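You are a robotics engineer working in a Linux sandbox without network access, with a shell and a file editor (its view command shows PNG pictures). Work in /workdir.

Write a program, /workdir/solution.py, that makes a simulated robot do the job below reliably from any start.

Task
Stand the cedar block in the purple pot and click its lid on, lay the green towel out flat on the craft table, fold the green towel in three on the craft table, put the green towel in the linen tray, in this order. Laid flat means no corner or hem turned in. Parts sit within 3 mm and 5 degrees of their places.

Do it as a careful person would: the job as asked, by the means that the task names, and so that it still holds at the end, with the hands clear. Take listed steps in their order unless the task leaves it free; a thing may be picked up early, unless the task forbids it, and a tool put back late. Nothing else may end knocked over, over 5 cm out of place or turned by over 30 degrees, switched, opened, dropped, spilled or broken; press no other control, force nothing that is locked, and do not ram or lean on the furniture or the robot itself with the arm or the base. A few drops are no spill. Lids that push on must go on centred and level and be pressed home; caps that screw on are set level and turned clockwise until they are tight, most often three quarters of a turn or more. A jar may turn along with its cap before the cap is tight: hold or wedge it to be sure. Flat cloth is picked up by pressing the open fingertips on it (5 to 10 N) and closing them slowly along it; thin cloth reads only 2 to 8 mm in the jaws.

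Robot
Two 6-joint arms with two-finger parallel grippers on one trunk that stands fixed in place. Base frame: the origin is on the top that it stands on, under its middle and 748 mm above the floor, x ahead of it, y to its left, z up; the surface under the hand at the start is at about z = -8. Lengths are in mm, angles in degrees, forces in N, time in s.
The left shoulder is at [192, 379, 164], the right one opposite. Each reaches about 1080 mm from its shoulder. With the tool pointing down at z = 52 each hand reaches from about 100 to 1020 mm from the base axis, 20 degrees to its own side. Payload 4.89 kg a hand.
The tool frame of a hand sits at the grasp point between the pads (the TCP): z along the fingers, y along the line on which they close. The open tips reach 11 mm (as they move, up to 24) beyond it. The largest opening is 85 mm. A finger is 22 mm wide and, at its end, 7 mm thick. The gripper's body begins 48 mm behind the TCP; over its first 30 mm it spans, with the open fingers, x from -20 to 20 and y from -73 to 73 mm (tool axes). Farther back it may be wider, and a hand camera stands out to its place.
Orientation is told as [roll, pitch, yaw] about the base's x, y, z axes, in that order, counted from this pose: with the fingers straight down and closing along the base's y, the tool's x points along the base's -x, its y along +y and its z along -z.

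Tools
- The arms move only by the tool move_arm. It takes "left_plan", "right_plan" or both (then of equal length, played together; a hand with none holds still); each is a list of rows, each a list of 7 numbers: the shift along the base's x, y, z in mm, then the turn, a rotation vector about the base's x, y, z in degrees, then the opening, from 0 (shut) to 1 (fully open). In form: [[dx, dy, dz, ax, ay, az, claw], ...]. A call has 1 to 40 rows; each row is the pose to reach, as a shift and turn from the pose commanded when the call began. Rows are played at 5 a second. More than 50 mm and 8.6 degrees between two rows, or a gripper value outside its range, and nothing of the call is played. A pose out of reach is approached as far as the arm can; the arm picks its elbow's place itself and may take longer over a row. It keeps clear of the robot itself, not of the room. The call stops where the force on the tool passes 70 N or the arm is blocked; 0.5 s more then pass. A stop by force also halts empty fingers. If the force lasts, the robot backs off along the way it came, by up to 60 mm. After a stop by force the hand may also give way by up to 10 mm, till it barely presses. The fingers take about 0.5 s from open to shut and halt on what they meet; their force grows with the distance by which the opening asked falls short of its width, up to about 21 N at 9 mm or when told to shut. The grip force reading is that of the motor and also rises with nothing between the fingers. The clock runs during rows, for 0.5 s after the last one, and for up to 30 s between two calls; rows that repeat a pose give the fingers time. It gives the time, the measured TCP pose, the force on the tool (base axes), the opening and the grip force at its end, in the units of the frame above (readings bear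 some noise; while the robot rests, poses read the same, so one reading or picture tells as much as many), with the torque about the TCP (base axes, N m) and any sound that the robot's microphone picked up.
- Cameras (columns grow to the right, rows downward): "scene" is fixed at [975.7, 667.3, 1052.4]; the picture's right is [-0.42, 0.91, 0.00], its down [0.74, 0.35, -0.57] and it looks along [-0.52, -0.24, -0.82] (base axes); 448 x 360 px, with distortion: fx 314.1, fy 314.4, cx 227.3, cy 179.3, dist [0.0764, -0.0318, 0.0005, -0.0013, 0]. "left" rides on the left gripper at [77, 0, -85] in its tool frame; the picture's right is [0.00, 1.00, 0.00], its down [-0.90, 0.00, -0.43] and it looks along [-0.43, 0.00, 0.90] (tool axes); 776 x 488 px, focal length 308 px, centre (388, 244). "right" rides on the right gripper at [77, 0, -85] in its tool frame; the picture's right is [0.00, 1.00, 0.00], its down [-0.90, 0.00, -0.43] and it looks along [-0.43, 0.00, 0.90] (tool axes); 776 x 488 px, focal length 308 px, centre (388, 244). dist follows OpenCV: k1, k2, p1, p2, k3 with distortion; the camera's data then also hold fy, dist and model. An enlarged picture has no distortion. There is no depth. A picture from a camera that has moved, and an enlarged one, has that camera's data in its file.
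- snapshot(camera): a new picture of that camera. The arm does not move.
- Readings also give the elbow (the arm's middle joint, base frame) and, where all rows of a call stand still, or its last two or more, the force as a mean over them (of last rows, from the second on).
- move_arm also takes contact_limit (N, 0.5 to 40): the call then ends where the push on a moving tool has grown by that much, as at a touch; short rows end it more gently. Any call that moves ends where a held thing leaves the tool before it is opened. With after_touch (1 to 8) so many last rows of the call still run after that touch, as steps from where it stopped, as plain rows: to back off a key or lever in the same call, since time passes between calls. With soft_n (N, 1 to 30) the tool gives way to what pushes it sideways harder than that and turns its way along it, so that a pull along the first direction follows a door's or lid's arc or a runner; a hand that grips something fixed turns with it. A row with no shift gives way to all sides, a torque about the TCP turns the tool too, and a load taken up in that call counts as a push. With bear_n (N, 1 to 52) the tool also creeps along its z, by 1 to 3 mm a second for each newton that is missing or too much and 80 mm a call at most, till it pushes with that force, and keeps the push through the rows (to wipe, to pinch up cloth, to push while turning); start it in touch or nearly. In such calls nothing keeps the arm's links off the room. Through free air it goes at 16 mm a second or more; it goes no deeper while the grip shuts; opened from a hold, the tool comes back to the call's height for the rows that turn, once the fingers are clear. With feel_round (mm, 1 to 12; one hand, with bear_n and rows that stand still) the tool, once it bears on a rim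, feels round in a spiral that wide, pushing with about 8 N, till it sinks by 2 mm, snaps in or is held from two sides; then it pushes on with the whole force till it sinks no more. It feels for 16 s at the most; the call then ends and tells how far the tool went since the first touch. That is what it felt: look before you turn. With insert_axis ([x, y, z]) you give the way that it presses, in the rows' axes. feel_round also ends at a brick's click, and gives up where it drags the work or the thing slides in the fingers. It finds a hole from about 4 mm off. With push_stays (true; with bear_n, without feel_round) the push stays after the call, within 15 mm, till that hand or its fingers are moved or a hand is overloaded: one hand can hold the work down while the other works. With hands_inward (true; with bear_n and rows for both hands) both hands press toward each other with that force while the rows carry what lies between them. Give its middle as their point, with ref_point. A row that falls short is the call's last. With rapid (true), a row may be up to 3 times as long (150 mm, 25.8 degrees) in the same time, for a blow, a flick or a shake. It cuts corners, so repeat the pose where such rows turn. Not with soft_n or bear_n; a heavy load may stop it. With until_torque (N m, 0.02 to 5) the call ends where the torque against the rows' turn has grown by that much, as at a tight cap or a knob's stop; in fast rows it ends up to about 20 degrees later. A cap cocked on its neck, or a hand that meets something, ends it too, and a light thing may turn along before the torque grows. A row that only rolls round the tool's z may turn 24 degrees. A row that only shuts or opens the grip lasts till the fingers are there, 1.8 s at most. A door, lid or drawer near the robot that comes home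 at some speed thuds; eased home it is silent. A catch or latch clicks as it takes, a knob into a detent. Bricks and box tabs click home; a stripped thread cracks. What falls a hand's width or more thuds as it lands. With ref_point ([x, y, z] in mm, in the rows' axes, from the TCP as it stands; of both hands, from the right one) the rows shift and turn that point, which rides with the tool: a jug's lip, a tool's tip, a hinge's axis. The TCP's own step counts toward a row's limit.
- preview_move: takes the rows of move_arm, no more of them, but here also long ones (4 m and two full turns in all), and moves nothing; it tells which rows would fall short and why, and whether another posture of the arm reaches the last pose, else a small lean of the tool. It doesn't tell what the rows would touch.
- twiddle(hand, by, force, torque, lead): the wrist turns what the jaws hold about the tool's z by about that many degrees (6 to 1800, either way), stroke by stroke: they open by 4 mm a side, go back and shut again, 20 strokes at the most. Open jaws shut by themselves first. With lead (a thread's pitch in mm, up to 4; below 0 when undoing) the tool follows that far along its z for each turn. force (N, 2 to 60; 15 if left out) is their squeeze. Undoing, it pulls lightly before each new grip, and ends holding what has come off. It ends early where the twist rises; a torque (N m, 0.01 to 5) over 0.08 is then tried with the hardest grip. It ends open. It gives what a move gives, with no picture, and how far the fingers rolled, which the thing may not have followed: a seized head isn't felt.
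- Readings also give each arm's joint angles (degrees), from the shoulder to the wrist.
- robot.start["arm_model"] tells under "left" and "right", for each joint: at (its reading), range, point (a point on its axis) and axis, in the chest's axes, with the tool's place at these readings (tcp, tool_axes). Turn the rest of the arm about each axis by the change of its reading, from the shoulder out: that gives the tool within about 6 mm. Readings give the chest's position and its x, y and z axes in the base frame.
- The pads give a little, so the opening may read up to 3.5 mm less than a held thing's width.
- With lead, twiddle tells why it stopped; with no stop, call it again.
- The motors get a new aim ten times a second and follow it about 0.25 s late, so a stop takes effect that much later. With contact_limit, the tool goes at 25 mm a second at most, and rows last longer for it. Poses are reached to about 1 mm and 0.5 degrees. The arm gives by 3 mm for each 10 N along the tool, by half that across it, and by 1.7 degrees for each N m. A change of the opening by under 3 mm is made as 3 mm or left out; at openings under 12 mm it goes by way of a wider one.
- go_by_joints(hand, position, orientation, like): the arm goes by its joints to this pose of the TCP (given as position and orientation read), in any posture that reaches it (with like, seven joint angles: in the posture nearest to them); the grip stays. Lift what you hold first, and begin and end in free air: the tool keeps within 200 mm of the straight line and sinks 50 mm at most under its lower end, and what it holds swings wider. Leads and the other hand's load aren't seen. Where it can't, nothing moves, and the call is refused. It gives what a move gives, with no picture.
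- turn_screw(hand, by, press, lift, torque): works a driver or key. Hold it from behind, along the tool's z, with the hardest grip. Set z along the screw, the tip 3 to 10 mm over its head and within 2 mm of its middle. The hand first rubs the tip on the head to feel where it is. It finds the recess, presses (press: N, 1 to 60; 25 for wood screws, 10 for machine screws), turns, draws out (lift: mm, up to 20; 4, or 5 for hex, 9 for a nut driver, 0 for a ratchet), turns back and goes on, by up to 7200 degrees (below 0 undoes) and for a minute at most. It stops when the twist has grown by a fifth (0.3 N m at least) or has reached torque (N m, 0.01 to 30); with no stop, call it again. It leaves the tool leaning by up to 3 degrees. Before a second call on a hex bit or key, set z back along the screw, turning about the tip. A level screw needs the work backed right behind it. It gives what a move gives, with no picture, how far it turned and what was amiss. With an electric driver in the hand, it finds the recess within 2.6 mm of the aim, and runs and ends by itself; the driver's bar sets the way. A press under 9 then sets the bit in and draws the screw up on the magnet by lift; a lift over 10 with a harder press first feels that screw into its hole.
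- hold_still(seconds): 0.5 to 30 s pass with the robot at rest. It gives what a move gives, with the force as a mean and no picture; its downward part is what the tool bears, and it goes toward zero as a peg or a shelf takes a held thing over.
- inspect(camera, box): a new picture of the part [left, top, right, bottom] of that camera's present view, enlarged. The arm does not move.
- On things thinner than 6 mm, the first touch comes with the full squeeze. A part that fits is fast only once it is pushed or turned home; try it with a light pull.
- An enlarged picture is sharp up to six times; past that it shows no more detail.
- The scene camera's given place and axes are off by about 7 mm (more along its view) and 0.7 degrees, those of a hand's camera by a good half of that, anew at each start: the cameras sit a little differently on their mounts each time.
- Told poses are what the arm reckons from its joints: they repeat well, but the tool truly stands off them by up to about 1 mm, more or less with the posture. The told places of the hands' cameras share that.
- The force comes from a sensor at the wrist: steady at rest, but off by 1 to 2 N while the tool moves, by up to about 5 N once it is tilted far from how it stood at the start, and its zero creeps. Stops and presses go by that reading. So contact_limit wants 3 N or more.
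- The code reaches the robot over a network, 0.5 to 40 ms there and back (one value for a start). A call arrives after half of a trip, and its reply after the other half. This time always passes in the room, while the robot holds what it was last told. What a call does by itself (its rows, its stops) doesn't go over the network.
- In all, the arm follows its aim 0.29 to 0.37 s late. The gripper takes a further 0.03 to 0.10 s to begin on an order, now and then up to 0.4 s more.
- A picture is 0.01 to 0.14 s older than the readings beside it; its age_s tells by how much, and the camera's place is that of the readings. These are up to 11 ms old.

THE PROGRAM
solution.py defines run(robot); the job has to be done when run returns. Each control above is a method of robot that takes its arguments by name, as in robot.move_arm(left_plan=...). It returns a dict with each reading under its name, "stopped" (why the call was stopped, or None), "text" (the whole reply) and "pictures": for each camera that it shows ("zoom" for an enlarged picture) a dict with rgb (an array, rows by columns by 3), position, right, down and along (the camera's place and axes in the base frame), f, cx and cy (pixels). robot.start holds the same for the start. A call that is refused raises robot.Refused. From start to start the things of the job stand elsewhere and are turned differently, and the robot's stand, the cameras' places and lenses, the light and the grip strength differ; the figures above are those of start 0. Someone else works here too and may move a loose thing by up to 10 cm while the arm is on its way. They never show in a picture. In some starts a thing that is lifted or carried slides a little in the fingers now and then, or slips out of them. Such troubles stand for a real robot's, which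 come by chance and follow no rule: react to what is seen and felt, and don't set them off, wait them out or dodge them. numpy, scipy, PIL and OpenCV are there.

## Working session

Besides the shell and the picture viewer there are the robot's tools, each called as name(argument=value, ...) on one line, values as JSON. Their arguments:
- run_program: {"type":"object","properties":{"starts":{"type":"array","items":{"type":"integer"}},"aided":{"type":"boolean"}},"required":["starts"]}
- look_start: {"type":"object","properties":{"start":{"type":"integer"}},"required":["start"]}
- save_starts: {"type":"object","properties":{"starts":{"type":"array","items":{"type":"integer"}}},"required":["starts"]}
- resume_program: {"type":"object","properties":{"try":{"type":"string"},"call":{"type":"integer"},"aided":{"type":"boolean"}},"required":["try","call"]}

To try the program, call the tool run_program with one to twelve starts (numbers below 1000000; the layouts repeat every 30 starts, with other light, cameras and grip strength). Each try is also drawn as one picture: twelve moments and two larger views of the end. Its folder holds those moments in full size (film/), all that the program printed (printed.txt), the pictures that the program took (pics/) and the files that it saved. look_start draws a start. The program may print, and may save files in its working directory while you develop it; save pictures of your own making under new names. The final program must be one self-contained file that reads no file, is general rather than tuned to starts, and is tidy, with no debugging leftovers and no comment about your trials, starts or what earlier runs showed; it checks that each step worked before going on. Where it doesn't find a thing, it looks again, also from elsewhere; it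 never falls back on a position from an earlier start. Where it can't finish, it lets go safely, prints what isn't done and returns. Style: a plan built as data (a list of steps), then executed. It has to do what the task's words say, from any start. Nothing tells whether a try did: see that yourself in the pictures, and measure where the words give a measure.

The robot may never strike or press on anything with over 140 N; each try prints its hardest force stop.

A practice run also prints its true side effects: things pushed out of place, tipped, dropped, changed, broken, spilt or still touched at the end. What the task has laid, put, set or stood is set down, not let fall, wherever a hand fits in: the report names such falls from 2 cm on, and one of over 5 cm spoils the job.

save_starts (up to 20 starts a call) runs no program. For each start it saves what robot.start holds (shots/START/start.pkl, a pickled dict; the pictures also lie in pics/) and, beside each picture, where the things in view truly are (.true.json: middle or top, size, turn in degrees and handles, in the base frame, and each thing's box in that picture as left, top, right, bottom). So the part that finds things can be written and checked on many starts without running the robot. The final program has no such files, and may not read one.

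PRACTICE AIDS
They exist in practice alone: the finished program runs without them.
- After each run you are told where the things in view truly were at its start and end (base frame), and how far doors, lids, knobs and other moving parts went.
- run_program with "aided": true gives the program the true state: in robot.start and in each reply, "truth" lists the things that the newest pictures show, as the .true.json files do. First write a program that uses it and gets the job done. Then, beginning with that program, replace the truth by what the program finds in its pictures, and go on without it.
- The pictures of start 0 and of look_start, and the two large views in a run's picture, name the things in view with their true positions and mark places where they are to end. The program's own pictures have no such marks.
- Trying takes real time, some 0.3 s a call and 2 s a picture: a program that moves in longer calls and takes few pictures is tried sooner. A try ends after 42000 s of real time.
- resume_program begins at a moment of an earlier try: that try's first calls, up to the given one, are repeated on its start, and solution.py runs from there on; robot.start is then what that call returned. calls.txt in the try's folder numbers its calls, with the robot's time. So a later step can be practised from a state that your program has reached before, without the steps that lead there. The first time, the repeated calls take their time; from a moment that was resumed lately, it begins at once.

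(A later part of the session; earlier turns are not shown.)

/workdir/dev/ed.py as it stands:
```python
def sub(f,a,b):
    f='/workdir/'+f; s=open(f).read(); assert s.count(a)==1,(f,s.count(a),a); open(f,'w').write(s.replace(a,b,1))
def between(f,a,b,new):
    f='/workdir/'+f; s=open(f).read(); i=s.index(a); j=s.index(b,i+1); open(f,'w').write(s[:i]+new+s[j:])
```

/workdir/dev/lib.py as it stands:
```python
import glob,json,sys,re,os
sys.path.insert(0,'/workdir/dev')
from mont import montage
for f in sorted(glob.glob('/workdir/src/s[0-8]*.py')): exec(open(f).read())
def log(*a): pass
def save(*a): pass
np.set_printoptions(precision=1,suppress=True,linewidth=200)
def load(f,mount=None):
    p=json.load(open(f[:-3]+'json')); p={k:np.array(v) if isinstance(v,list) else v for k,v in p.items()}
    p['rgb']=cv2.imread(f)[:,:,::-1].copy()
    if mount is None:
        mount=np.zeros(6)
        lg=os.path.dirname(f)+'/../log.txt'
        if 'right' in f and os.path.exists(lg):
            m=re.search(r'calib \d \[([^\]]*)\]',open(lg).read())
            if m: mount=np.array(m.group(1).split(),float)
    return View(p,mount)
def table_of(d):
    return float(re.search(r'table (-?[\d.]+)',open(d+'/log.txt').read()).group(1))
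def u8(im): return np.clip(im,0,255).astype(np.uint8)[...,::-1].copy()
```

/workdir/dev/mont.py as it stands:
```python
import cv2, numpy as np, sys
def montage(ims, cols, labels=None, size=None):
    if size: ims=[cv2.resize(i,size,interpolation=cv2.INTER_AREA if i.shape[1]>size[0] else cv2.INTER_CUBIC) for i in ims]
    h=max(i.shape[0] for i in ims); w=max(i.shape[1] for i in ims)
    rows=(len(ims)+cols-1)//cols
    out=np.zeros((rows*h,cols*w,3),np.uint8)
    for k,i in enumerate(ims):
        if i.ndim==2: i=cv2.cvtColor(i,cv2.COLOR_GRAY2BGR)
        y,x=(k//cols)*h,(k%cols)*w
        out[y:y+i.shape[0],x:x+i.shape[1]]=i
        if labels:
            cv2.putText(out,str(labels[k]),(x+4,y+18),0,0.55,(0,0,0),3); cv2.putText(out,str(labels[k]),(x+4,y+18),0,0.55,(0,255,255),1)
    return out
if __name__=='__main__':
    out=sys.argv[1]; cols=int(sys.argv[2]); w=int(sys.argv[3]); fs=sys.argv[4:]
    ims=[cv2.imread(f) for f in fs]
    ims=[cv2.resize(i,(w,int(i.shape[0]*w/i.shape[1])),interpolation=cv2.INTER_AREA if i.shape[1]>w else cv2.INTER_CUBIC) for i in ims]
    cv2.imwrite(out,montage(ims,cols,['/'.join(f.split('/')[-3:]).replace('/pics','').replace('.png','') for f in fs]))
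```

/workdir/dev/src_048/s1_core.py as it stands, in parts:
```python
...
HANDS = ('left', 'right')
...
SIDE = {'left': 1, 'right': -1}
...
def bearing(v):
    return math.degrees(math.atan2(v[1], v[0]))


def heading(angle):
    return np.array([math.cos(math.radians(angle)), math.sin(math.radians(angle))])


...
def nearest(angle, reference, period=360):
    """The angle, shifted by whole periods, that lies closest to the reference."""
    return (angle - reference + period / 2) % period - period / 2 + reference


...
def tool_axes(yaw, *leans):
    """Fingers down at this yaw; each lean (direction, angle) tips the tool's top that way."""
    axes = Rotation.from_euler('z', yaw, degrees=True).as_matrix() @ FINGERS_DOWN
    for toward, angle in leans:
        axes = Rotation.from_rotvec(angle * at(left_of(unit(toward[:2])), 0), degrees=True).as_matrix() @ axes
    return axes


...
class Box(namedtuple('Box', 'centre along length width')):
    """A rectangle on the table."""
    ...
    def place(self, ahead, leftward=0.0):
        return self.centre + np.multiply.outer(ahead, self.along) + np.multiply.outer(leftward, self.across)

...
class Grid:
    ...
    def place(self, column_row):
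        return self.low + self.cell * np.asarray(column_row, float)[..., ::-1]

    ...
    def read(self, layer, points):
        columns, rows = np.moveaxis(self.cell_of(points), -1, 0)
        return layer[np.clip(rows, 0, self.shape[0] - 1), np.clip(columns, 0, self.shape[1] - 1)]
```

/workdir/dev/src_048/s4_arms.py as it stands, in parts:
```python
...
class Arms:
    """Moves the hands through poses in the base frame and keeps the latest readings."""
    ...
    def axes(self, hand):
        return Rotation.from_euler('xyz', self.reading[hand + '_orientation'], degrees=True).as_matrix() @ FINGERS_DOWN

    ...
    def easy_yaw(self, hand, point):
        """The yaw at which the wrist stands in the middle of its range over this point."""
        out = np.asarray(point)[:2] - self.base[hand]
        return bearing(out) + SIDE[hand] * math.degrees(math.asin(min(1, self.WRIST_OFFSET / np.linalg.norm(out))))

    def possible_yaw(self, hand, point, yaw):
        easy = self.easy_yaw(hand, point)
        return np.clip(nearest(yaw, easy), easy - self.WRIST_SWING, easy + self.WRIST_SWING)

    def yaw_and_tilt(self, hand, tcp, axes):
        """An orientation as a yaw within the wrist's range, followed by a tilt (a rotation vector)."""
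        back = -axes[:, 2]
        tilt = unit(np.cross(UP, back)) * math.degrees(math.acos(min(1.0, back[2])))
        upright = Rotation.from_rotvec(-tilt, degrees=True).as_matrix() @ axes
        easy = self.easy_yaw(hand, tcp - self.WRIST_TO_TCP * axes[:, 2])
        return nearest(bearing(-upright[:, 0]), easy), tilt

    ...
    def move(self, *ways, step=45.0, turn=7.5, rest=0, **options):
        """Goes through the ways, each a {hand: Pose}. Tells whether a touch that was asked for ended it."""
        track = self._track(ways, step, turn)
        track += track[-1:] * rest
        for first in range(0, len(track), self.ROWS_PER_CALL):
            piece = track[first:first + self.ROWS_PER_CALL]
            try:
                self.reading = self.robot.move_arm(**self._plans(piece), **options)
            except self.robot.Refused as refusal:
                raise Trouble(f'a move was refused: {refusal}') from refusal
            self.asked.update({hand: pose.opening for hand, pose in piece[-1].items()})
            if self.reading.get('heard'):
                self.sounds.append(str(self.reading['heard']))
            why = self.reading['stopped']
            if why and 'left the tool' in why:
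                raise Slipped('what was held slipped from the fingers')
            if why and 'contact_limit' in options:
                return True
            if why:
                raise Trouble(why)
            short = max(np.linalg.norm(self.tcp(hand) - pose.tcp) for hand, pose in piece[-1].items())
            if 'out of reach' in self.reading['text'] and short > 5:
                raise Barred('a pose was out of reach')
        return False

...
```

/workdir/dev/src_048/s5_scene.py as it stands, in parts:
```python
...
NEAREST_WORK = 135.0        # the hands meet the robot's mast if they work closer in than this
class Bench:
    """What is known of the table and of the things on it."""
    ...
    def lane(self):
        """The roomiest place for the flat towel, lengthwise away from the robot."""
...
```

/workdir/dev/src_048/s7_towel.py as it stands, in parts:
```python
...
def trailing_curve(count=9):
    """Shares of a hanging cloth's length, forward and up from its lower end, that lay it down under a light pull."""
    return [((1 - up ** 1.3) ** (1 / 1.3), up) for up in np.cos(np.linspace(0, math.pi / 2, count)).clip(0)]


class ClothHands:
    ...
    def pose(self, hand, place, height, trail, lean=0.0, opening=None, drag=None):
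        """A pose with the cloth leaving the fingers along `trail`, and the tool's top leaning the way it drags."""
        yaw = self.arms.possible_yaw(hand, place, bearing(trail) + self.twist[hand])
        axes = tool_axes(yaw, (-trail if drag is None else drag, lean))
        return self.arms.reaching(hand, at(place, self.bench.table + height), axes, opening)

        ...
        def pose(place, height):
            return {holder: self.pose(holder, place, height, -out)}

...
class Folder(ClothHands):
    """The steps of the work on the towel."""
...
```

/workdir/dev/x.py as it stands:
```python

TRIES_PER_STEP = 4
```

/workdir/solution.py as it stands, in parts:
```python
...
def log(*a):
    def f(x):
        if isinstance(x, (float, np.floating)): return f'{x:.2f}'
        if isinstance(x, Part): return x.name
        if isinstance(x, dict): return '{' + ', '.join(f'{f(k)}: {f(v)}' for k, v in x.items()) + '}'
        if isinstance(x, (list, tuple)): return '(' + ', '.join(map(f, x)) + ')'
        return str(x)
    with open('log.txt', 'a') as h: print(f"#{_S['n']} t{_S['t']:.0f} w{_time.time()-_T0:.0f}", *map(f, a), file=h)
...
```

View /workdir/view/a.png

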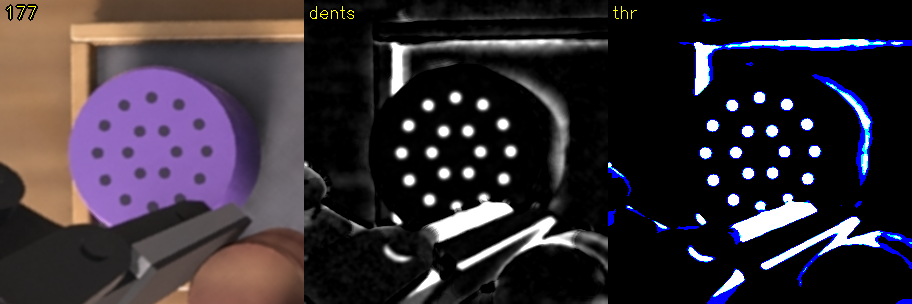

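```bash
cd /workdir; grep -n "lane\|TROUBLE\|hanging\|pinch\|corner " runs/048_start210/log.txt | cut -c1-220 | head -30; cat > dev/r5.py <<'EOF'
exec(open('dev/lib.py').read())
import pickle
class R: pass
r=R(); r.start=pickle.load(open(sorted(glob.glob('shots/*/start.pkl'))[0],'rb'))
arms=Arms(r); print(arms.base)
bench=Bench(arms); bench.table=-8
f=Folder(arms,bench)
for y in (-130,-60,0,30,90):
  for cx in (400,):
    f.lane=Box(np.array([cx,y],float),heading(0),500,300); lane=f.lane
    way,slant=1,45; hang=500; lean=20; span=250
    trails = {hand: heading(bearing(-way * lane.along) + SIDE[hand] * way * slant) for hand in HANDS}
    for hand in HANDS:
      if (hand=='left')!=(y>=0): continue
      for tw in (90,-90):
        f.twist[hand]=tw
        start = -min(38, lane.place(-way * hang / 2)[0] - NEAREST_WORK + 20)
        print('lane',y,hand,tw)
        for ahead,up in trailing_curve()[:5]:
            a=(start + 24) * (1 - ahead) + (hang + 4) * ahead; h=7.5 + (hang - 4) * up; share=1-24/500
            p=f.pose(hand, lane.place(way * (share * a - hang / 2), SIDE[hand] * span / 2), share*h, trails[hand], lean*(1-up/4), drag=lane.along)
            yaw,tilt=arms.yaw_and_tilt(hand,p.tcp,p.axes)
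            print('    ',p.tcp,round(yaw),tilt,'easy',round(arms.easy_yaw(hand,p.tcp-242*p.axes[:,2])))
EOF
python3 dev/r5.py
```

```text
38:#88 t129 w193 lane ([426.  30.], [1. 0.], 500.00, 300.00) tray ([ 350.7 -315.5], [ 1.  -0.2], 366.00, 236.00)
44:#98 t145 w213 corner left [508.6 226.4] -122.08 96.32
46:#102 t155 w252 pinch {left: (4.50, [488.1 193.2   0.6])}
47:#108 t173 w364 corner right [438.4 150.1] -57.53 95.94
49:#112 t181 w417 pinch {right: (2.80, [459.  119.3   0.6])}
52:#125 t217 w626 corner left [326.8  38.6] -23.77 83.91
54:#129 t226 w671 pinch {left: (4.50, [361.9  23.6   2.3])}
56:#138 t248 w801 corner left [584.1 149.8] -100.20 99.22
58:#142 t256 w847 pinch {left: (4.50, [578.5 114.1   1. ])}
60:#147 t277 w1001 hanging [139.1 146.2 510.1] [142.7 -86.2 491.2]
62:#150 t285 w1065 TROUBLE lay the towel out flat a move was refused: row 1 steps farther than a row can; nothing moved
69:#170 t323 w1192 corner left [632.8  32.1] -166.29 108.49
71:#174 t332 w1218 pinch {left: (6.50, [595.3  21.9   0.5])}
72:#180 t350 w1314 corner right [359.  -6.] 20.66 98.78
74:#184 t358 w1357 pinch {right: (2.80, [394.7   7.8   0.3])}
76:#193 t381 w1483 corner right [ 632.7 -106.1] 111.06 100.32
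78:#197 t389 w1520 pinch {right: (3.50, [621.  -73.    1.1])}
80:#201 t401 w1582 hanging [140.9 148.6 490.8] [139.3 -89.  509.8]
87:#215 t433 w1665 pinch {left: (4.00, [632.5 164.8   0.8]), right: (6.00, [639.8 -87.4   0.6])}
92:#227 t458 w1728 pinch {left: (5.20, [216.3 170.8   0.7]), right: (4.80, [220.1 -95.    0.7])}
100:#245 t487 w1818 pinch {left: (11.50, [449.3 162.8   5.9]), right: (9.20, [450.2 -82.1   7.3])}
{'left': array([ 60., 420.]), 'right': array([  60., -420.])}
lane -130 right 90
     [ 147.4 -253.3  497.1] -136 [-4.2 19.2  0. ] easy 17
     [ 175.  -254.4  487.7] -135 [-1.4 16.5  0. ] easy 13
     [ 227.9 -255.   460.6] -135 [ 0.  15.4 -0. ] easy 9
     [ 295.5 -255.   417. ] -135 [ 0.  15.8 -0. ] easy 7
     [ 371.1 -255.   358.3] -135 [ 0.  16.5 -0. ] easy 6
lane -130 right -90
     [ 147.4 -253.3  497.1] 44 [-4.2 19.2  0. ] easy 17
     [ 175.  -254.4  487.7] 45 [-1.4 16.5  0. ] easy 13
     [ 227.9 -255.   460.6] 45 [ 0.  15.4 -0. ] easy 9
     [ 295.5 -255.   417. ] 45 [ 0.  15.8 -0. ] easy 7
     [ 371.1 -255.   358.3] 45 [ 0.  16.5 -0. ] easy 6
lane -60 right 90
     [ 145.7 -185.   495.9] -119 [ 0. 15. -0.] easy 31
     [ 174.4 -185.   487. ] -124 [ 0.  15.1 -0. ] easy 27
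     [ 227.9 -185.   460.4] -131 [ 0.  15.4 -0. ] easy 23
     [ 295.5 -185.   417. ] -135 [ 0.  15.8 -0. ] easy 19
     [ 371.1 -185.   358.3] -135 [ 0.  16.5 -0. ] easy 15
lane -60 right -90
     [ 145.7 -185.   496.5] 45 [ 0. 15. -0.] easy 31
     [ 174.4 -185.   487.5] 45 [ 0.  15.1 -0. ] easy 27
     [ 227.9 -185.   460.6] 45 [ 0.  15.4 -0. ] easy 23
     [ 295.5 -185.   417. ] 45 [ 0.  15.8 -0. ] easy 19
     [ 371.1 -185.   358.3] 45 [ 0.  16.5 -0. ] easy 15
lane 0 left 90
     [145.7 125.  496.5] -45 [ 0. 15. -0.] easy -41
     [174.4 125.  487.5] -45 [ 0.  15.1 -0. ] easy -37
     [227.9 125.  460.6] -45 [ 0.  15.4 -0. ] easy -32
     [295.5 125.  417. ] -45 [ 0.  15.8 -0. ] easy -27
     [371.1 125.  358.3] -45 [ 0.  16.5 -0. ] easy -23
lane 0 left -90
     [145.7 125.  497. ] -210 [ 0. 15. -0.] easy -41
     [174.4 125.  488. ] -206 [ 0.  15.1 -0. ] easy -37
     [227.9 125.  460. ] 121 [ 0.  15.4 -0. ] easy -32
     [295.5 125.  416.7] 128 [ 0.  15.8 -0. ] easy -27
     [371.1 125.  358.2] 133 [ 0.  16.5 -0. ] easy -23
lane 30 left 90
     [145.7 155.  496.5] -45 [ 0. 15. -0.] easy -36
     [174.4 155.  487.5] -45 [ 0.  15.1 -0. ] easy -33
     [227.9 155.  460.6] -45 [ 0.  15.4 -0. ] easy -28
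     [295.5 155.  417. ] -45 [ 0.  15.8 -0. ] easy -23
     [371.1 155.  358.3] -45 [ 0.  16.5 -0. ] easy -19
lane 30 left -90
     [145.7 155.  497.1] -206 [ 0. 15. -0.] easy -36
     [174.4 155.  486.8] 119 [ 0.  15.1 -0. ] easy -33
     [227.9 155.  460.2] 126 [ 0.  15.4 -0. ] easy -28
     [295.5 155.  416.9] 132 [ 0.  15.8 -0. ] easy -23
     [371.1 155.  358.3] 135 [ 0.  16.5 -0. ] easy -19
lane 90 left 90
     [145.7 215.  496.5] -45 [ 0. 15. -0.] easy -24
     [174.4 215.  487.5] -45 [ 0.  15.1 -0. ] easy -21
     [227.9 215.  460.6] -45 [ 0.  15.4 -0. ] easy -17
     [295.5 215.  417. ] -45 [ 0.  15.8 -0. ] easy -14
     [371.1 215.  358.3] -45 [ 0.  16.5 -0. ] easy -11
lane 90 left -90
     [145.7 215.  496.2] 126 [ 0. 15. -0.] easy -24
     [174.4 215.  487.3] 131 [ 0.  15.1 -0. ] easy -21
     [227.9 215.  460.6] 135 [ 0.  15.4 -0. ] easy -17
     [295.5 215.  417. ] 135 [ 0.  15.8 -0. ] easy -14
     [371.1 215.  358.3] 135 [ 0.  16.5 -0. ] easy -11
```

```bash
cd /workdir; cat > /tmp/e.py <<'EOF'
exec(open('/workdir/dev/ed.py').read())
between('src/s4_arms.py',"    def possible_yaw","    def yaw_and_tilt",
'''    def possible_yaw(self, hand, point, yaw):
        """The nearest yaw that the wrist can take over this point. A shut hand keeps to the side it is turned to."""
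        easy, tcp = self.easy_yaw(hand, point), self.tcp(hand)
        turned = self.yaw_and_tilt(hand, tcp, self.axes(hand))[0] - self.easy_yaw(hand, tcp)
        preferred = easy + turned / 4 if self.asked[hand] < 1 else easy
        return np.clip(nearest(yaw, preferred), easy - self.WRIST_SWING, easy + self.WRIST_SWING)

''')
sub('src/s4_arms.py',"        for first in range(0, len(track), self.ROWS_PER_CALL):\n","        for first in range(0, max(len(track) - 1, 1), self.ROWS_PER_CALL - 1):      # the calls overlap by a row\n")
sub('src/s7_towel.py','''        yaw = self.arms.possible_yaw(hand, place, bearing(trail) + self.twist[hand])
        axes = tool_axes(yaw, (-trail if drag is None else drag, lean))
''','''        drag = -trail if drag is None else drag
        wrist = place + drag * Arms.WRIST_TO_TCP * math.sin(math.radians(lean))
        axes = tool_axes(self.arms.possible_yaw(hand, wrist, bearing(trail) + self.twist[hand]), (drag, lean))
''')
EOF
python3 /tmp/e.py; sh dev/build.sh dev/x.py; cat dev/sum.sh; cat dev/pot.sh
```

```text
# one block per start: steps' key numbers
for d in runs/$1_*; do echo "== ${d##*start} $(grep -m1 ' lane' $d/log.txt | sed -E 's/.*lane \(//; s/, 500.*//; s/ +/ /g')"; python3 - $d <<'P'
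import re,sys
out=[];T=None
for l in open(sys.argv[1]+'/log.txt'):
    n=l.split()[0]
    if ' T ((' in l: T=l.split()[-2]
    elif ' outline ' in l: out.append(f'[{T}]')
    elif ' flaw ' in l:
        v=[float(x) for x in re.findall(r'-?\d+\.\d*',l.split('flaw')[1])]
        m=max(abs(x) for x in v[:7])
        if m<100: out.append(f'f{m:.0f}')
    elif ' pinch ' in l: out.append('p'+'/'.join(re.findall(r'\((-?\d+\.\d)',l)))
    elif ' stretch ' in l: out.append('s%.0f'%float(l.split()[-1]))
    elif 'STEP' in l and re.search('fold|tray|flat',l): out.append('|'+{'out':'LAY','far':'F1','near':'F2','linen':'STOW'}[re.search('out|far|near|linen',l).group()])
    elif 'TROUBLE' in l: out.append(f'\n   !{n} '+l.split('TROUBLE')[1].strip()[:90]+'\n  ')
    elif 'REACH' in l: out.append(f'\n   R{n} '+re.sub(r'hand out of reach.*?can:','',l.split('REACH')[1].strip())[:110])
    elif 'HEARD' in l and 'snap' not in l: out.append('H:'+l.split('HEARD')[1].strip())
    elif 'putting back' in l: out.append('putback')
print('  ',' '.join(out))
P
done
for d in runs/$1_*; do echo -n "${d: -3}: "; sed '/ lane /,$d' $d/log.txt | grep -E "TROUBLE|STOP|REACH|axes|HEARD|putting|moved moth|block off \[ ?-?[0-9]\.[0-9 ] +-?[0-9]\." | sed -E 's/^#[0-9]+ t[0-9]+ w[0-9]+ +//; s/axes cedar block/B/; s/axes lid/L/; s/block off//; s/moth guard //; s/ +/ /g' | uniq | cut -c1-130 | tr '\n' ';'; grep END $d/log.txt | sed -E 's/.*END//; s/ +/ /g; s/cedar |vented //g'; done
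```

run_program(starts=[343,210,209,345,330,351], aided=true)

```text
start 343: the program ran to its end; ended at 326 s after 197 calls; force stops 0; side effects: none; picture: runs/049_start343/film.png
truly, at the start (base frame, mm): moth guard pot middle [233.0, 211.0, 14.0], turned -88.0 degrees; cedar block middle [211.0, 302.0, 16.0], turned 40.0 degrees; vented lid middle [236.0, 126.0, 13.0], turned -88.0 degrees; green towel middle [406.0, -61.0, 17.0], its own corners [[341.0, -102.0, -2.0], [388.0, -170.0, -2.0], [510.0, -174.0, 24.0], [518.0, 110.0, 11.0]], 33% lying open; linen top [509.0, -430.0, 1.0], turned -93.0 degrees; linen tray middle [509.0, -430.0, 13.0], turned -93.0 degrees; small yellow t-shirt middle [576.0, 361.0, 27.0], its own corners (two of the hem, then the upper outer ends) [[498.0, 351.0, -3.0], [569.0, 364.0, -3.0], [633.0, 267.0, -4.0], [516.0, 434.0, -4.0]], the middle of its top edge [662.0, 345.0, 0.0], 21% lying open; long divider middle [561.0, -373.0, -120.0], turned 4.0 degrees; long divider middle [564.0, -414.0, -120.0], turned 4.0 degrees; blue sock roll middle [647.0, 102.0, -111.0], turned 67.0 degrees; pink sock roll middle [640.0, 186.0, -111.0], turned 114.0 degrees; bead organiser red lid middle [777.0, 396.0, 41.0], turned to -0.0 degrees (shut 0.0, open 110.0); white sock roll middle [634.0, 271.0, -111.0], turned 161.0 degrees; little grey board middle [233.0, 211.0, 1.0], turned -88.0 degrees
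truly, at the end (base frame, mm): moth guard pot middle [233.0, 213.0, 14.0], turned -88.0 degrees; vented lid middle [233.0, 213.0, 32.0], turned -88.0 degrees; green towel middle [497.0, -429.0, 11.0], its own corners [[633.0, -517.0, 25.0], [342.0, -485.0, 21.0], [358.0, -342.0, 19.0], [650.0, -379.0, 13.0]], 34% lying open; craft table top [324.0, -99.0, -5.0], turned -86.0 degrees; linen top [509.0, -430.0, 1.0], turned -93.0 degrees; linen tray middle [509.0, -430.0, 13.0], turned -93.0 degrees; small yellow t-shirt middle [576.0, 361.0, 27.0], its own corners (two of the hem, then the upper outer ends) [[498.0, 351.0, -3.0], [569.0, 364.0, -3.0], [633.0, 267.0, -4.0], [516.0, 434.0, -4.0]], the middle of its top edge [662.0, 345.0, 0.0], 21% lying open
truly, parts that move: bead organiser red lid turns from 0 (shut) to 110 (open) degrees: -0 at the start, -0 to -0 on the way, -0 at the end
All steps are done.

start 210: the program ran to its end; ended at 362 s after 204 calls; force stops 0; side effects: none; picture: runs/049_start210/film.png
truly, at the start (base frame, mm): moth guard pot middle [304.0, 341.0, 17.0], turned -100.0 degrees; cedar block middle [297.0, 432.0, 19.0], turned 81.0 degrees; vented lid middle [289.0, 257.0, 15.0], turned -100.0 degrees; green towel middle [413.0, 57.0, 20.0], its own corners [[349.0, 12.0, 1.0], [403.0, -55.0, 1.0], [434.0, -18.0, 5.0], [513.0, 234.0, 11.0]], 28% lying open; linen top [349.0, -316.0, 4.0], turned -104.0 degrees; linen tray middle [349.0, -316.0, 15.0], turned -104.0 degrees
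truly, at the end (base frame, mm): moth guard pot middle [303.0, 342.0, 17.0], turned -100.0 degrees; vented lid middle [303.0, 342.0, 34.0], turned -100.0 degrees; green towel middle [370.0, -313.0, 14.0], its own corners [[494.0, -424.0, 31.0], [215.0, -352.0, 30.0], [246.0, -212.0, 21.0], [523.0, -284.0, 23.0]], 34% lying open; craft table top [337.0, 22.0, -2.0], turned -96.0 degrees; linen top [349.0, -316.0, 4.0], turned -104.0 degrees; linen tray middle [349.0, -316.0, 15.0], turned -104.0 degrees; small yellow t-shirt middle [669.0, 430.0, 30.0], its own corners (two of the hem, then the upper outer ends) [[590.0, 433.0, -1.0], [663.0, 434.0, -1.0], [708.0, 326.0, -1.0], [623.0, 512.0, -1.0]], the middle of its top edge [750.0, 398.0, 3.0], 21% lying open; little grey board middle [304.0, 341.0, 3.0], turned -100.0 degrees
truly, parts that move: bead organiser red lid turns from 0 (shut) to 110 (open) degrees: -0 at the start, -0 to -0 on the way, -0 at the end; bead organiser orange lid turns from 0 (shut) to 110 (open) degrees: -0 at the start, -0 to -0 on the way, -0 at the end; bead organiser yellow lid turns from 0 (shut) to 110 (open) degrees: -0 at the start, -0 to -0 on the way, -0 at the end; bead organiser green lid turns from 0 (shut) to 110 (open) degrees: -0 at the start, -0 to -0 on the way, -0 at the end; bead organiser blue lid turns from 0 (shut) to 110 (open) degrees: -0 at the start, -0 to -0 on the way, -0 at the end
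All steps are done.

start 209: the program ran to its end; ended at 343 s after 197 calls; force stops 0; side effects: none; picture: runs/049_start209/film.png
truly, at the start (base frame, mm): moth guard pot middle [298.0, 346.0, 13.0], turned -95.0 degrees; cedar block middle [289.0, 409.0, 15.0], turned 58.0 degrees; vented lid middle [290.0, 261.0, 12.0], turned -95.0 degrees; green towel middle [412.0, 104.0, 17.0], its own corners [[340.0, 51.0, -3.0], [403.0, -9.0, -3.0], [454.0, 28.0, 1.0], [496.0, 287.0, 5.0]], 30% lying open; linen top [412.0, -317.0, 0.0], turned -92.0 degrees; small yellow t-shirt middle [655.0, 429.0, 26.0], its own corners (two of the hem, then the upper outer ends) [[576.0, 430.0, -4.0], [648.0, 433.0, -4.0], [698.0, 328.0, -5.0], [605.0, 509.0, -5.0]], the middle of its top edge [737.0, 401.0, -1.0], 21% lying open; little grey board middle [298.0, 346.0, 0.0], turned -95.0 degrees; linen tray middle [412.0, -317.0, 12.0], turned -92.0 degrees; sock organiser middle [555.0, -5.0, -117.0], turned -94.0 degrees; beige project tray middle [555.0, -5.0, -133.0], turned -94.0 degrees; bead organiser red lid middle [859.0, 435.0, 40.0], turned to -0.0 degrees (shut 0.0, open 110.0)
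truly, at the end (base frame, mm): moth guard pot middle [298.0, 346.0, 13.0], turned -95.0 degrees; vented lid middle [298.0, 346.0, 31.0], turned -96.0 degrees; green towel middle [411.0, -312.0, 10.0], its own corners [[559.0, -396.0, 26.0], [270.0, -386.0, 31.0], [266.0, -236.0, 19.0], [556.0, -252.0, 20.0]], 33% lying open; craft table top [340.0, 8.0, -6.0], turned -94.0 degrees; linen top [412.0, -317.0, 0.0], turned -92.0 degrees; linen tray middle [412.0, -317.0, 12.0], turned -92.0 degrees; small yellow t-shirt middle [655.0, 429.0, 26.0], its own corners (two of the hem, then the upper outer ends) [[576.0, 430.0, -4.0], [648.0, 433.0, -4.0], [698.0, 328.0, -5.0], [605.0, 509.0, -5.0]], the middle of its top edge [737.0, 401.0, -1.0], 21% lying open; little grey board middle [298.0, 346.0, 0.0], turned -95.0 degrees
truly, parts that move: bead organiser red lid turns from 0 (shut) to 110 (open) degrees: -0 at the start, -0 to -0 on the way, -0 at the end; bead organiser orange lid turns from 0 (shut) to 110 (open) degrees: -0 at the start, -0 to -0 on the way, -0 at the end; bead organiser yellow lid turns from 0 (shut) to 110 (open) degrees: -0 at the start, -0 to -0 on the way, -0 at the end; bead organiser green lid turns from 0 (shut) to 110 (open) degrees: -0 at the start, -0 to -0 on the way, -0 at the end
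All steps are done.

start 345: the program ran to its end; ended at 385 s after 204 calls; force stops 0; side effects: none; picture: runs/049_start345/film.png
truly, at the start (base frame, mm): moth guard pot middle [277.0, 295.0, 18.0], turned -174.0 degrees; cedar block middle [282.0, 363.0, 20.0], turned -90.0 degrees; vented lid middle [281.0, 198.0, 16.0], turned -90.0 degrees; green towel middle [406.0, 35.0, 19.0], its own corners [[354.0, -20.0, 2.0], [419.0, -78.0, 1.0], [447.0, -25.0, 4.0], [470.0, 234.0, 12.0]], 31% lying open; linen top [535.0, -358.0, 5.0], turned -84.0 degrees; small yellow t-shirt middle [602.0, 432.0, 30.0], its own corners (two of the hem, then the upper outer ends) [[524.0, 422.0, 0.0], [595.0, 435.0, 0.0], [659.0, 338.0, 0.0], [541.0, 505.0, 0.0]], the middle of its top edge [687.0, 416.0, 4.0], 21% lying open; bead organiser red lid middle [803.0, 467.0, 44.0], turned to -0.0 degrees (shut 0.0, open 110.0); bead organiser orange lid middle [843.0, 470.0, 44.0], turned to -0.0 degrees (shut 0.0, open 110.0); bead organiser yellow lid middle [882.0, 474.0, 44.0], turned to -0.0 degrees (shut 0.0, open 110.0); linen tray middle [535.0, -358.0, 16.0], turned -84.0 degrees; bead organiser middle [902.0, 477.0, 31.0], turned 5.0 degrees; bead organiser green lid middle [922.0, 477.0, 44.0], turned to -0.0 degrees (shut 0.0, open 110.0); bead organiser blue lid middle [961.0, 480.0, 44.0], turned to -0.0 degrees (shut 0.0, open 110.0)
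truly, at the end (base frame, mm): moth guard pot middle [276.0, 297.0, 18.0], turned -174.0 degrees; vented lid middle [276.0, 297.0, 35.0], turned -91.0 degrees; green towel middle [535.0, -359.0, 14.0], its own corners [[688.0, -423.0, 34.0], [398.0, -455.0, 26.0], [377.0, -309.0, 13.0], [669.0, -276.0, 18.0]], 34% lying open; craft table top [350.0, -29.0, -1.0], turned -85.0 degrees; linen top [535.0, -358.0, 5.0], turned -84.0 degrees; linen tray middle [535.0, -358.0, 16.0], turned -84.0 degrees; small yellow t-shirt middle [602.0, 432.0, 30.0], its own corners (two of the hem, then the upper outer ends) [[524.0, 422.0, 0.0], [595.0, 435.0, 0.0], [659.0, 338.0, 0.0], [541.0, 505.0, 0.0]], the middle of its top edge [687.0, 416.0, 4.0], 21% lying open; little grey board middle [281.0, 283.0, 4.0], turned -90.0 degrees
truly, parts that move: bead organiser red lid turns from 0 (shut) to 110 (open) degrees: -0 at the start, -0 to -0 on the way, -0 at the end; bead organiser orange lid turns from 0 (shut) to 110 (open) degrees: -0 at the start, -0 to -0 on the way, -0 at the end; bead organiser yellow lid turns from 0 (shut) to 110 (open) degrees: -0 at the start, -0 to -0 on the way, -0 at the end; bead organiser green lid turns from 0 (shut) to 110 (open) degrees: -0 at the start, -0 to -0 on the way, -0 at the end; bead organiser blue lid turns from 0 (shut) to 110 (open) degrees: -0 at the start, -0 to -0 on the way, -0 at the end
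All steps are done.

start 330: the program ran to its end; ended at 360 s after 202 calls; force stops 0; side effects: none; picture: runs/049_start330/film.png
truly, at the start (base frame, mm): moth guard pot middle [304.0, 341.0, 13.0], turned -100.0 degrees; cedar block middle [297.0, 432.0, 15.0], turned 81.0 degrees; vented lid middle [289.0, 257.0, 12.0], turned -100.0 degrees; green towel middle [413.0, 57.0, 16.0], its own corners [[349.0, 12.0, -3.0], [403.0, -55.0, -3.0], [434.0, -18.0, 1.0], [513.0, 234.0, 7.0]], 28% lying open; linen top [349.0, -316.0, 0.0], turned -104.0 degrees; linen tray middle [349.0, -316.0, 12.0], turned -104.0 degrees; sock organiser middle [551.0, 0.0, -117.0], turned -96.0 degrees
truly, at the end (base frame, mm): moth guard pot middle [304.0, 341.0, 13.0], turned -100.0 degrees; vented lid middle [304.0, 341.0, 31.0], turned -100.0 degrees; green towel middle [360.0, -322.0, 12.0], its own corners [[497.0, -430.0, 23.0], [211.0, -372.0, 15.0], [227.0, -231.0, 11.0], [512.0, -291.0, 23.0]], 32% lying open; craft table top [337.0, 22.0, -6.0], turned -96.0 degrees; linen top [349.0, -316.0, 0.0], turned -104.0 degrees; linen tray middle [349.0, -316.0, 12.0], turned -104.0 degrees; small yellow t-shirt middle [669.0, 430.0, 26.0], its own corners (two of the hem, then the upper outer ends) [[590.0, 433.0, -5.0], [663.0, 434.0, -5.0], [708.0, 326.0, -5.0], [623.0, 512.0, -5.0]], the middle of its top edge [750.0, 398.0, -1.0], 21% lying open
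truly, parts that move: bead organiser red lid turns from 0 (shut) to 110 (open) degrees: -0 at the start, -0 to -0 on the way, -0 at the end; bead organiser orange lid turns from 0 (shut) to 110 (open) degrees: -0 at the start, -0 to -0 on the way, -0 at the end; bead organiser yellow lid turns from 0 (shut) to 110 (open) degrees: -0 at the start, -0 to -0 on the way, -0 at the end
All steps are done.

start 351: the program ran to its end; ended at 376 s after 201 calls; force stops 0; side effects: none; picture: runs/049_start351/film.png
truly, at the start (base frame, mm): moth guard pot middle [279.0, 214.0, 10.0], turned -86.0 degrees; cedar block middle [249.0, 296.0, 12.0], turned 117.0 degrees; vented lid middle [286.0, 129.0, 9.0], turned -86.0 degrees; green towel middle [329.0, -60.0, 15.0], its own corners [[263.0, -104.0, -6.0], [320.0, -171.0, -6.0], [355.0, -167.0, -6.0], [427.0, 101.0, 28.0]], 25% lying open; craft table top [305.0, -108.0, -9.0], turned -92.0 degrees; linen top [356.0, -471.0, -3.0], turned -87.0 degrees; small yellow t-shirt middle [609.0, 321.0, 23.0], its own corners (two of the hem, then the upper outer ends) [[529.0, 320.0, -7.0], [602.0, 325.0, -7.0], [654.0, 221.0, -8.0], [557.0, 400.0, -8.0]], the middle of its top edge [692.0, 296.0, -4.0], 21% lying open; linen tray middle [356.0, -471.0, 9.0], turned -87.0 degrees; blue sock roll middle [649.0, 55.0, -115.0], turned 61.0 degrees; pink sock roll middle [652.0, 140.0, -115.0], turned 108.0 degrees; little grey board middle [279.0, 214.0, -3.0], turned -86.0 degrees; white sock roll middle [655.0, 225.0, -115.0], turned 155.0 degrees; bead organiser red lid middle [812.0, 333.0, 37.0], turned to -0.0 degrees (shut 0.0, open 110.0); bead organiser orange lid middle [852.0, 332.0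, 37.0], turned to -0.0 degrees (shut 0.0, open 110.0)
truly, at the end (base frame, mm): moth guard pot middle [279.0, 214.0, 10.0], turned -86.0 degrees; vented lid middle [279.0, 214.0, 28.0], turned -85.0 degrees; green towel middle [356.0, -474.0, 8.0], its own corners [[493.0, -553.0, 27.0], [216.0, -550.0, 30.0], [211.0, -406.0, 9.0], [505.0, -422.0, 21.0]], 32% lying open; craft table top [305.0, -108.0, -9.0], turned -92.0 degrees; linen top [356.0, -471.0, -3.0], turned -87.0 degrees; linen tray middle [356.0, -471.0, 9.0], turned -87.0 degrees; small yellow t-shirt middle [609.0, 321.0, 23.0], its own corners (two of the hem, then the upper outer ends) [[529.0, 320.0, -7.0], [602.0, 325.0, -7.0], [654.0, 221.0, -8.0], [557.0, 400.0, -8.0]], the middle of its top edge [692.0, 296.0, -4.0], 21% lying open; little grey board middle [279.0, 214.0, -3.0], turned -86.0 degrees
truly, parts that move: bead organiser red lid turns from 0 (shut) to 110 (open) degrees: -0 at the start, -0 to -0 on the way, -0 at the end; bead organiser orange lid turns from 0 (shut) to 110 (open) degrees: -0 at the start, -0 to -0 on the way, -0 at the end
All steps are done.
```

```bash
cd /workdir; sh dev/sum.sh 049; sh dev/pot.sh 049
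```

```text
== 209 [426. 20.], [1. 0.]
   |LAY [0.30] p4.4 p4.0 s569 p4.0 s270 [1.00] f10 |F1 p4.8/4.4 [0.69] f8 |F2 p4.4/4.8 [0.35] f12 |STOW [0.35] p14.4/12.4 [0.33] f7
== 210 [426. 30.], [1. 0.]
   |LAY [0.28] p4.5 p6.0 s562 p2.5 s257 [1.00] f11 |F1 p5.2/5.5 [0.68] f12 |F2 p5.2/5.2 [0.36] f9 |STOW [0.36] p12.0/9.5 [0.34] f14
== 330 [434. 20.], [ 1. -0.1]
   |LAY [0.28] p3.2 p4.1 s571 p3.6 s266 [0.99] f10 |F1 p3.2/7.6 [0.68] f7 |F2 p4.3/6.4 [0.36] f10 |STOW [0.36] p8.4/11.6 [0.32] f15
== 343 [418. -90.], [1. 0.]
   |LAY [0.33] p4.3/4.9 [0.98] f15 p4.3/4.3 [1.00] f5 |F1 p4.3/4.3 [0.67] f16 |F2 p4.3/4.3 [0.33] f13 |STOW [0.33] p14.3/12.7 [0.34] f10
== 345 [442. -30.], [1. 0.1]
   |LAY [0.31] p3.5/7.2 [0.53] p5.2 p4.1 s572 p3.5 s259 [0.99] f10 |F1 p6.1/7.5 [0.68] f7 |F2 p7.5/6.4 [0.34] f8 |STOW [0.34] p9.3/13.9 [0.34] f6
== 351 [ 410. -110.], [1. 0.]
   |LAY [0.25] p11.2 p5.6 s542 p7.2 s249 [1.00] f9 p7.2/4.4 [1.00] f6 |F1 p6.4/6.0 [0.68] f8 |F2 p6.0/4.8 [0.34] f11 |STOW [0.34] p12.4/13.2 [0.32] f16
209: B -85 0; [-0.2 -0.4 8. ]; [-0.3 -0.4 8. ];L -85 0;HEARD snap; {block: ([-1. -1. 6.], 0), lid: ([ 0. 1. 17.], 0)}
210: B -85 0; [ 1. -3.1 8. ];B -85 0; [ 0. -1.1 8. ];L -85 0;HEARD snap; {block: ([-1. -1. 6.], 1), lid: ([ 0. 1. 18.], 0)}
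330: B -85 0; [ 0.5 -2.5 8. ];B -85 0; [ 0.5 -1.1 8. ]; [ 0.4 -1.1 8. ];L -85 0;HEARD snap; {block: ([ 0. -1. 6.], 0), lid: ([ 0. 0. 18.], 0)}
343: B -45 8; [ 0.9 -1.2 8. ];B -85 0; [-0.1 0.4 8. ];L -85 0;moved pot [233. 211. 14.] [233. 213. 14.] 0;HEARD snap; {block: ([1. 1. 6.], 0), lid: ([ 1. 0. 17.], 0)}
345: B -85 0; [-0.7 0.9 8. ];L -85 0;moved pot [277. 295. 18.] [275. 296. 18.] 0;L -85 0;moved pot [275. 296. 18.] [276. 297. 17.] 0;HEARD snap; {block: ([-1. 1. 6.], 0), lid: ([ 0. -1. 19.], 0)}
351: B -85 0; [-0.1 -0.6 8. ]; [-0.1 -0.5 8. ];L -85 0;HEARD snap; {block: ([1. 1. 6.], 0), lid: ([ 1. 1. 18.], 0)}
```

```bash
cd /workdir; sed '/ lane /,$d' runs/049_start345/log.txt | cut -c1-200 | tail -32; python3 dev/final.py
```

```text
#40 t57 w56       moved cedar block [282. 363.  53.] [282. 238.  53.] 0
#41 t57 w56 pot [275.7 295.8  31.1] [275.7 296.2  31.1]
#41 t57 w56 held cedar block [281.  239.2  68.4] ([281.5 239.5], 14.67, 0.60)
#42 t59 w58       moved cedar block [282. 238.  53.] [277. 295.  54.] 0
#43 t62 w62       moved cedar block [277. 295.  54.] [276. 295.  29.] 0
#43 t62 w62 lowered [-0.7  0.2  5.5]
#44 t64 w64       moved cedar block [276. 295.  29.] [276. 296.  24.] 0
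#49 t71 w71 block off [-0.7  0.9  8. ]
#49 t71 w71 STEP click the lid on
#52 t73 w73 lid [279.9 199.   28.1] [276.  296.4  47.6]
#55 t76 w76 block off [-0.7  0.9  8. ]
#56 t76 w76 axes lid -85 0
#61 t86 w87 grip lid [280.1 198.5  28.1] 56.30 10.40
#62 t88 w89       moved vented lid [281. 198.  16.] [280. 198.  57.] 0
#63 t89 w91       moved vented lid [280. 198.  57.] [282. 226.  56.] 1
#64 t89 w92 pot [275.9 295.8  31.1] [275.6 296.3  31.1]
#64 t89 w92 held lid [281.6 225.8  68.7] ([282.1 226.2], 15.13)
#65 t91 w94       moved vented lid [282. 226.  56.] [276. 296.  57.] 0
#66 t94 w98       moved moth guard pot [277. 295.  18.] [275. 296.  18.] 0
#66 t94 w98       moved cedar block [276. 296.  24.] [274. 297.  24.] 0
#66 t94 w98       moved vented lid [276. 296.  57.] [276. 296.  36.] 0
#66 t94 w98 lowered [-0.4  0.   0.6]
#72 t103 w106 lid [275.  297.2  47.6] [275.6 296.3  47.6]
#73 t103 w106 axes lid -85 0
#76 t112 w115       moved cedar block [274. 297.  24.] [275. 298.  23.] 0
#76 t112 w115 press 15 [ 0.5  1.  -0.1] (-1.50, -1.40, 15.00) ()
#77 t114 w118       moved moth guard pot [275. 296.  18.] [276. 297.  17.] 0
#77 t114 w118    HEARD snap
#77 t114 w118 press 25 [ 0.9  1.8 -1.4] (-1.90, -3.90, 24.80) (snap)
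#81 t120 w124 lid [275.  297.7  47.6] [275.6 296.3  47.6]
#81 t120 w124 STEP find room for the towel
#85 t127 w131 eye right 1.02 0.94
once only: []
1648 lines; longest 128
```

```bash
cd /workdir; cp solution.py dev/final_050.py; rm -rf dev/src_050; cp -r src dev/src_050; grep -c "log(" solution.py; grep -n "open(\|import" solution.py
```

```text
1
5:import math
6:from collections import namedtuple
7:from functools import cached_property
9:import cv2
10:import numpy as np
11:from scipy.optimize import least_squares
12:from scipy.spatial.transform import Rotation
```

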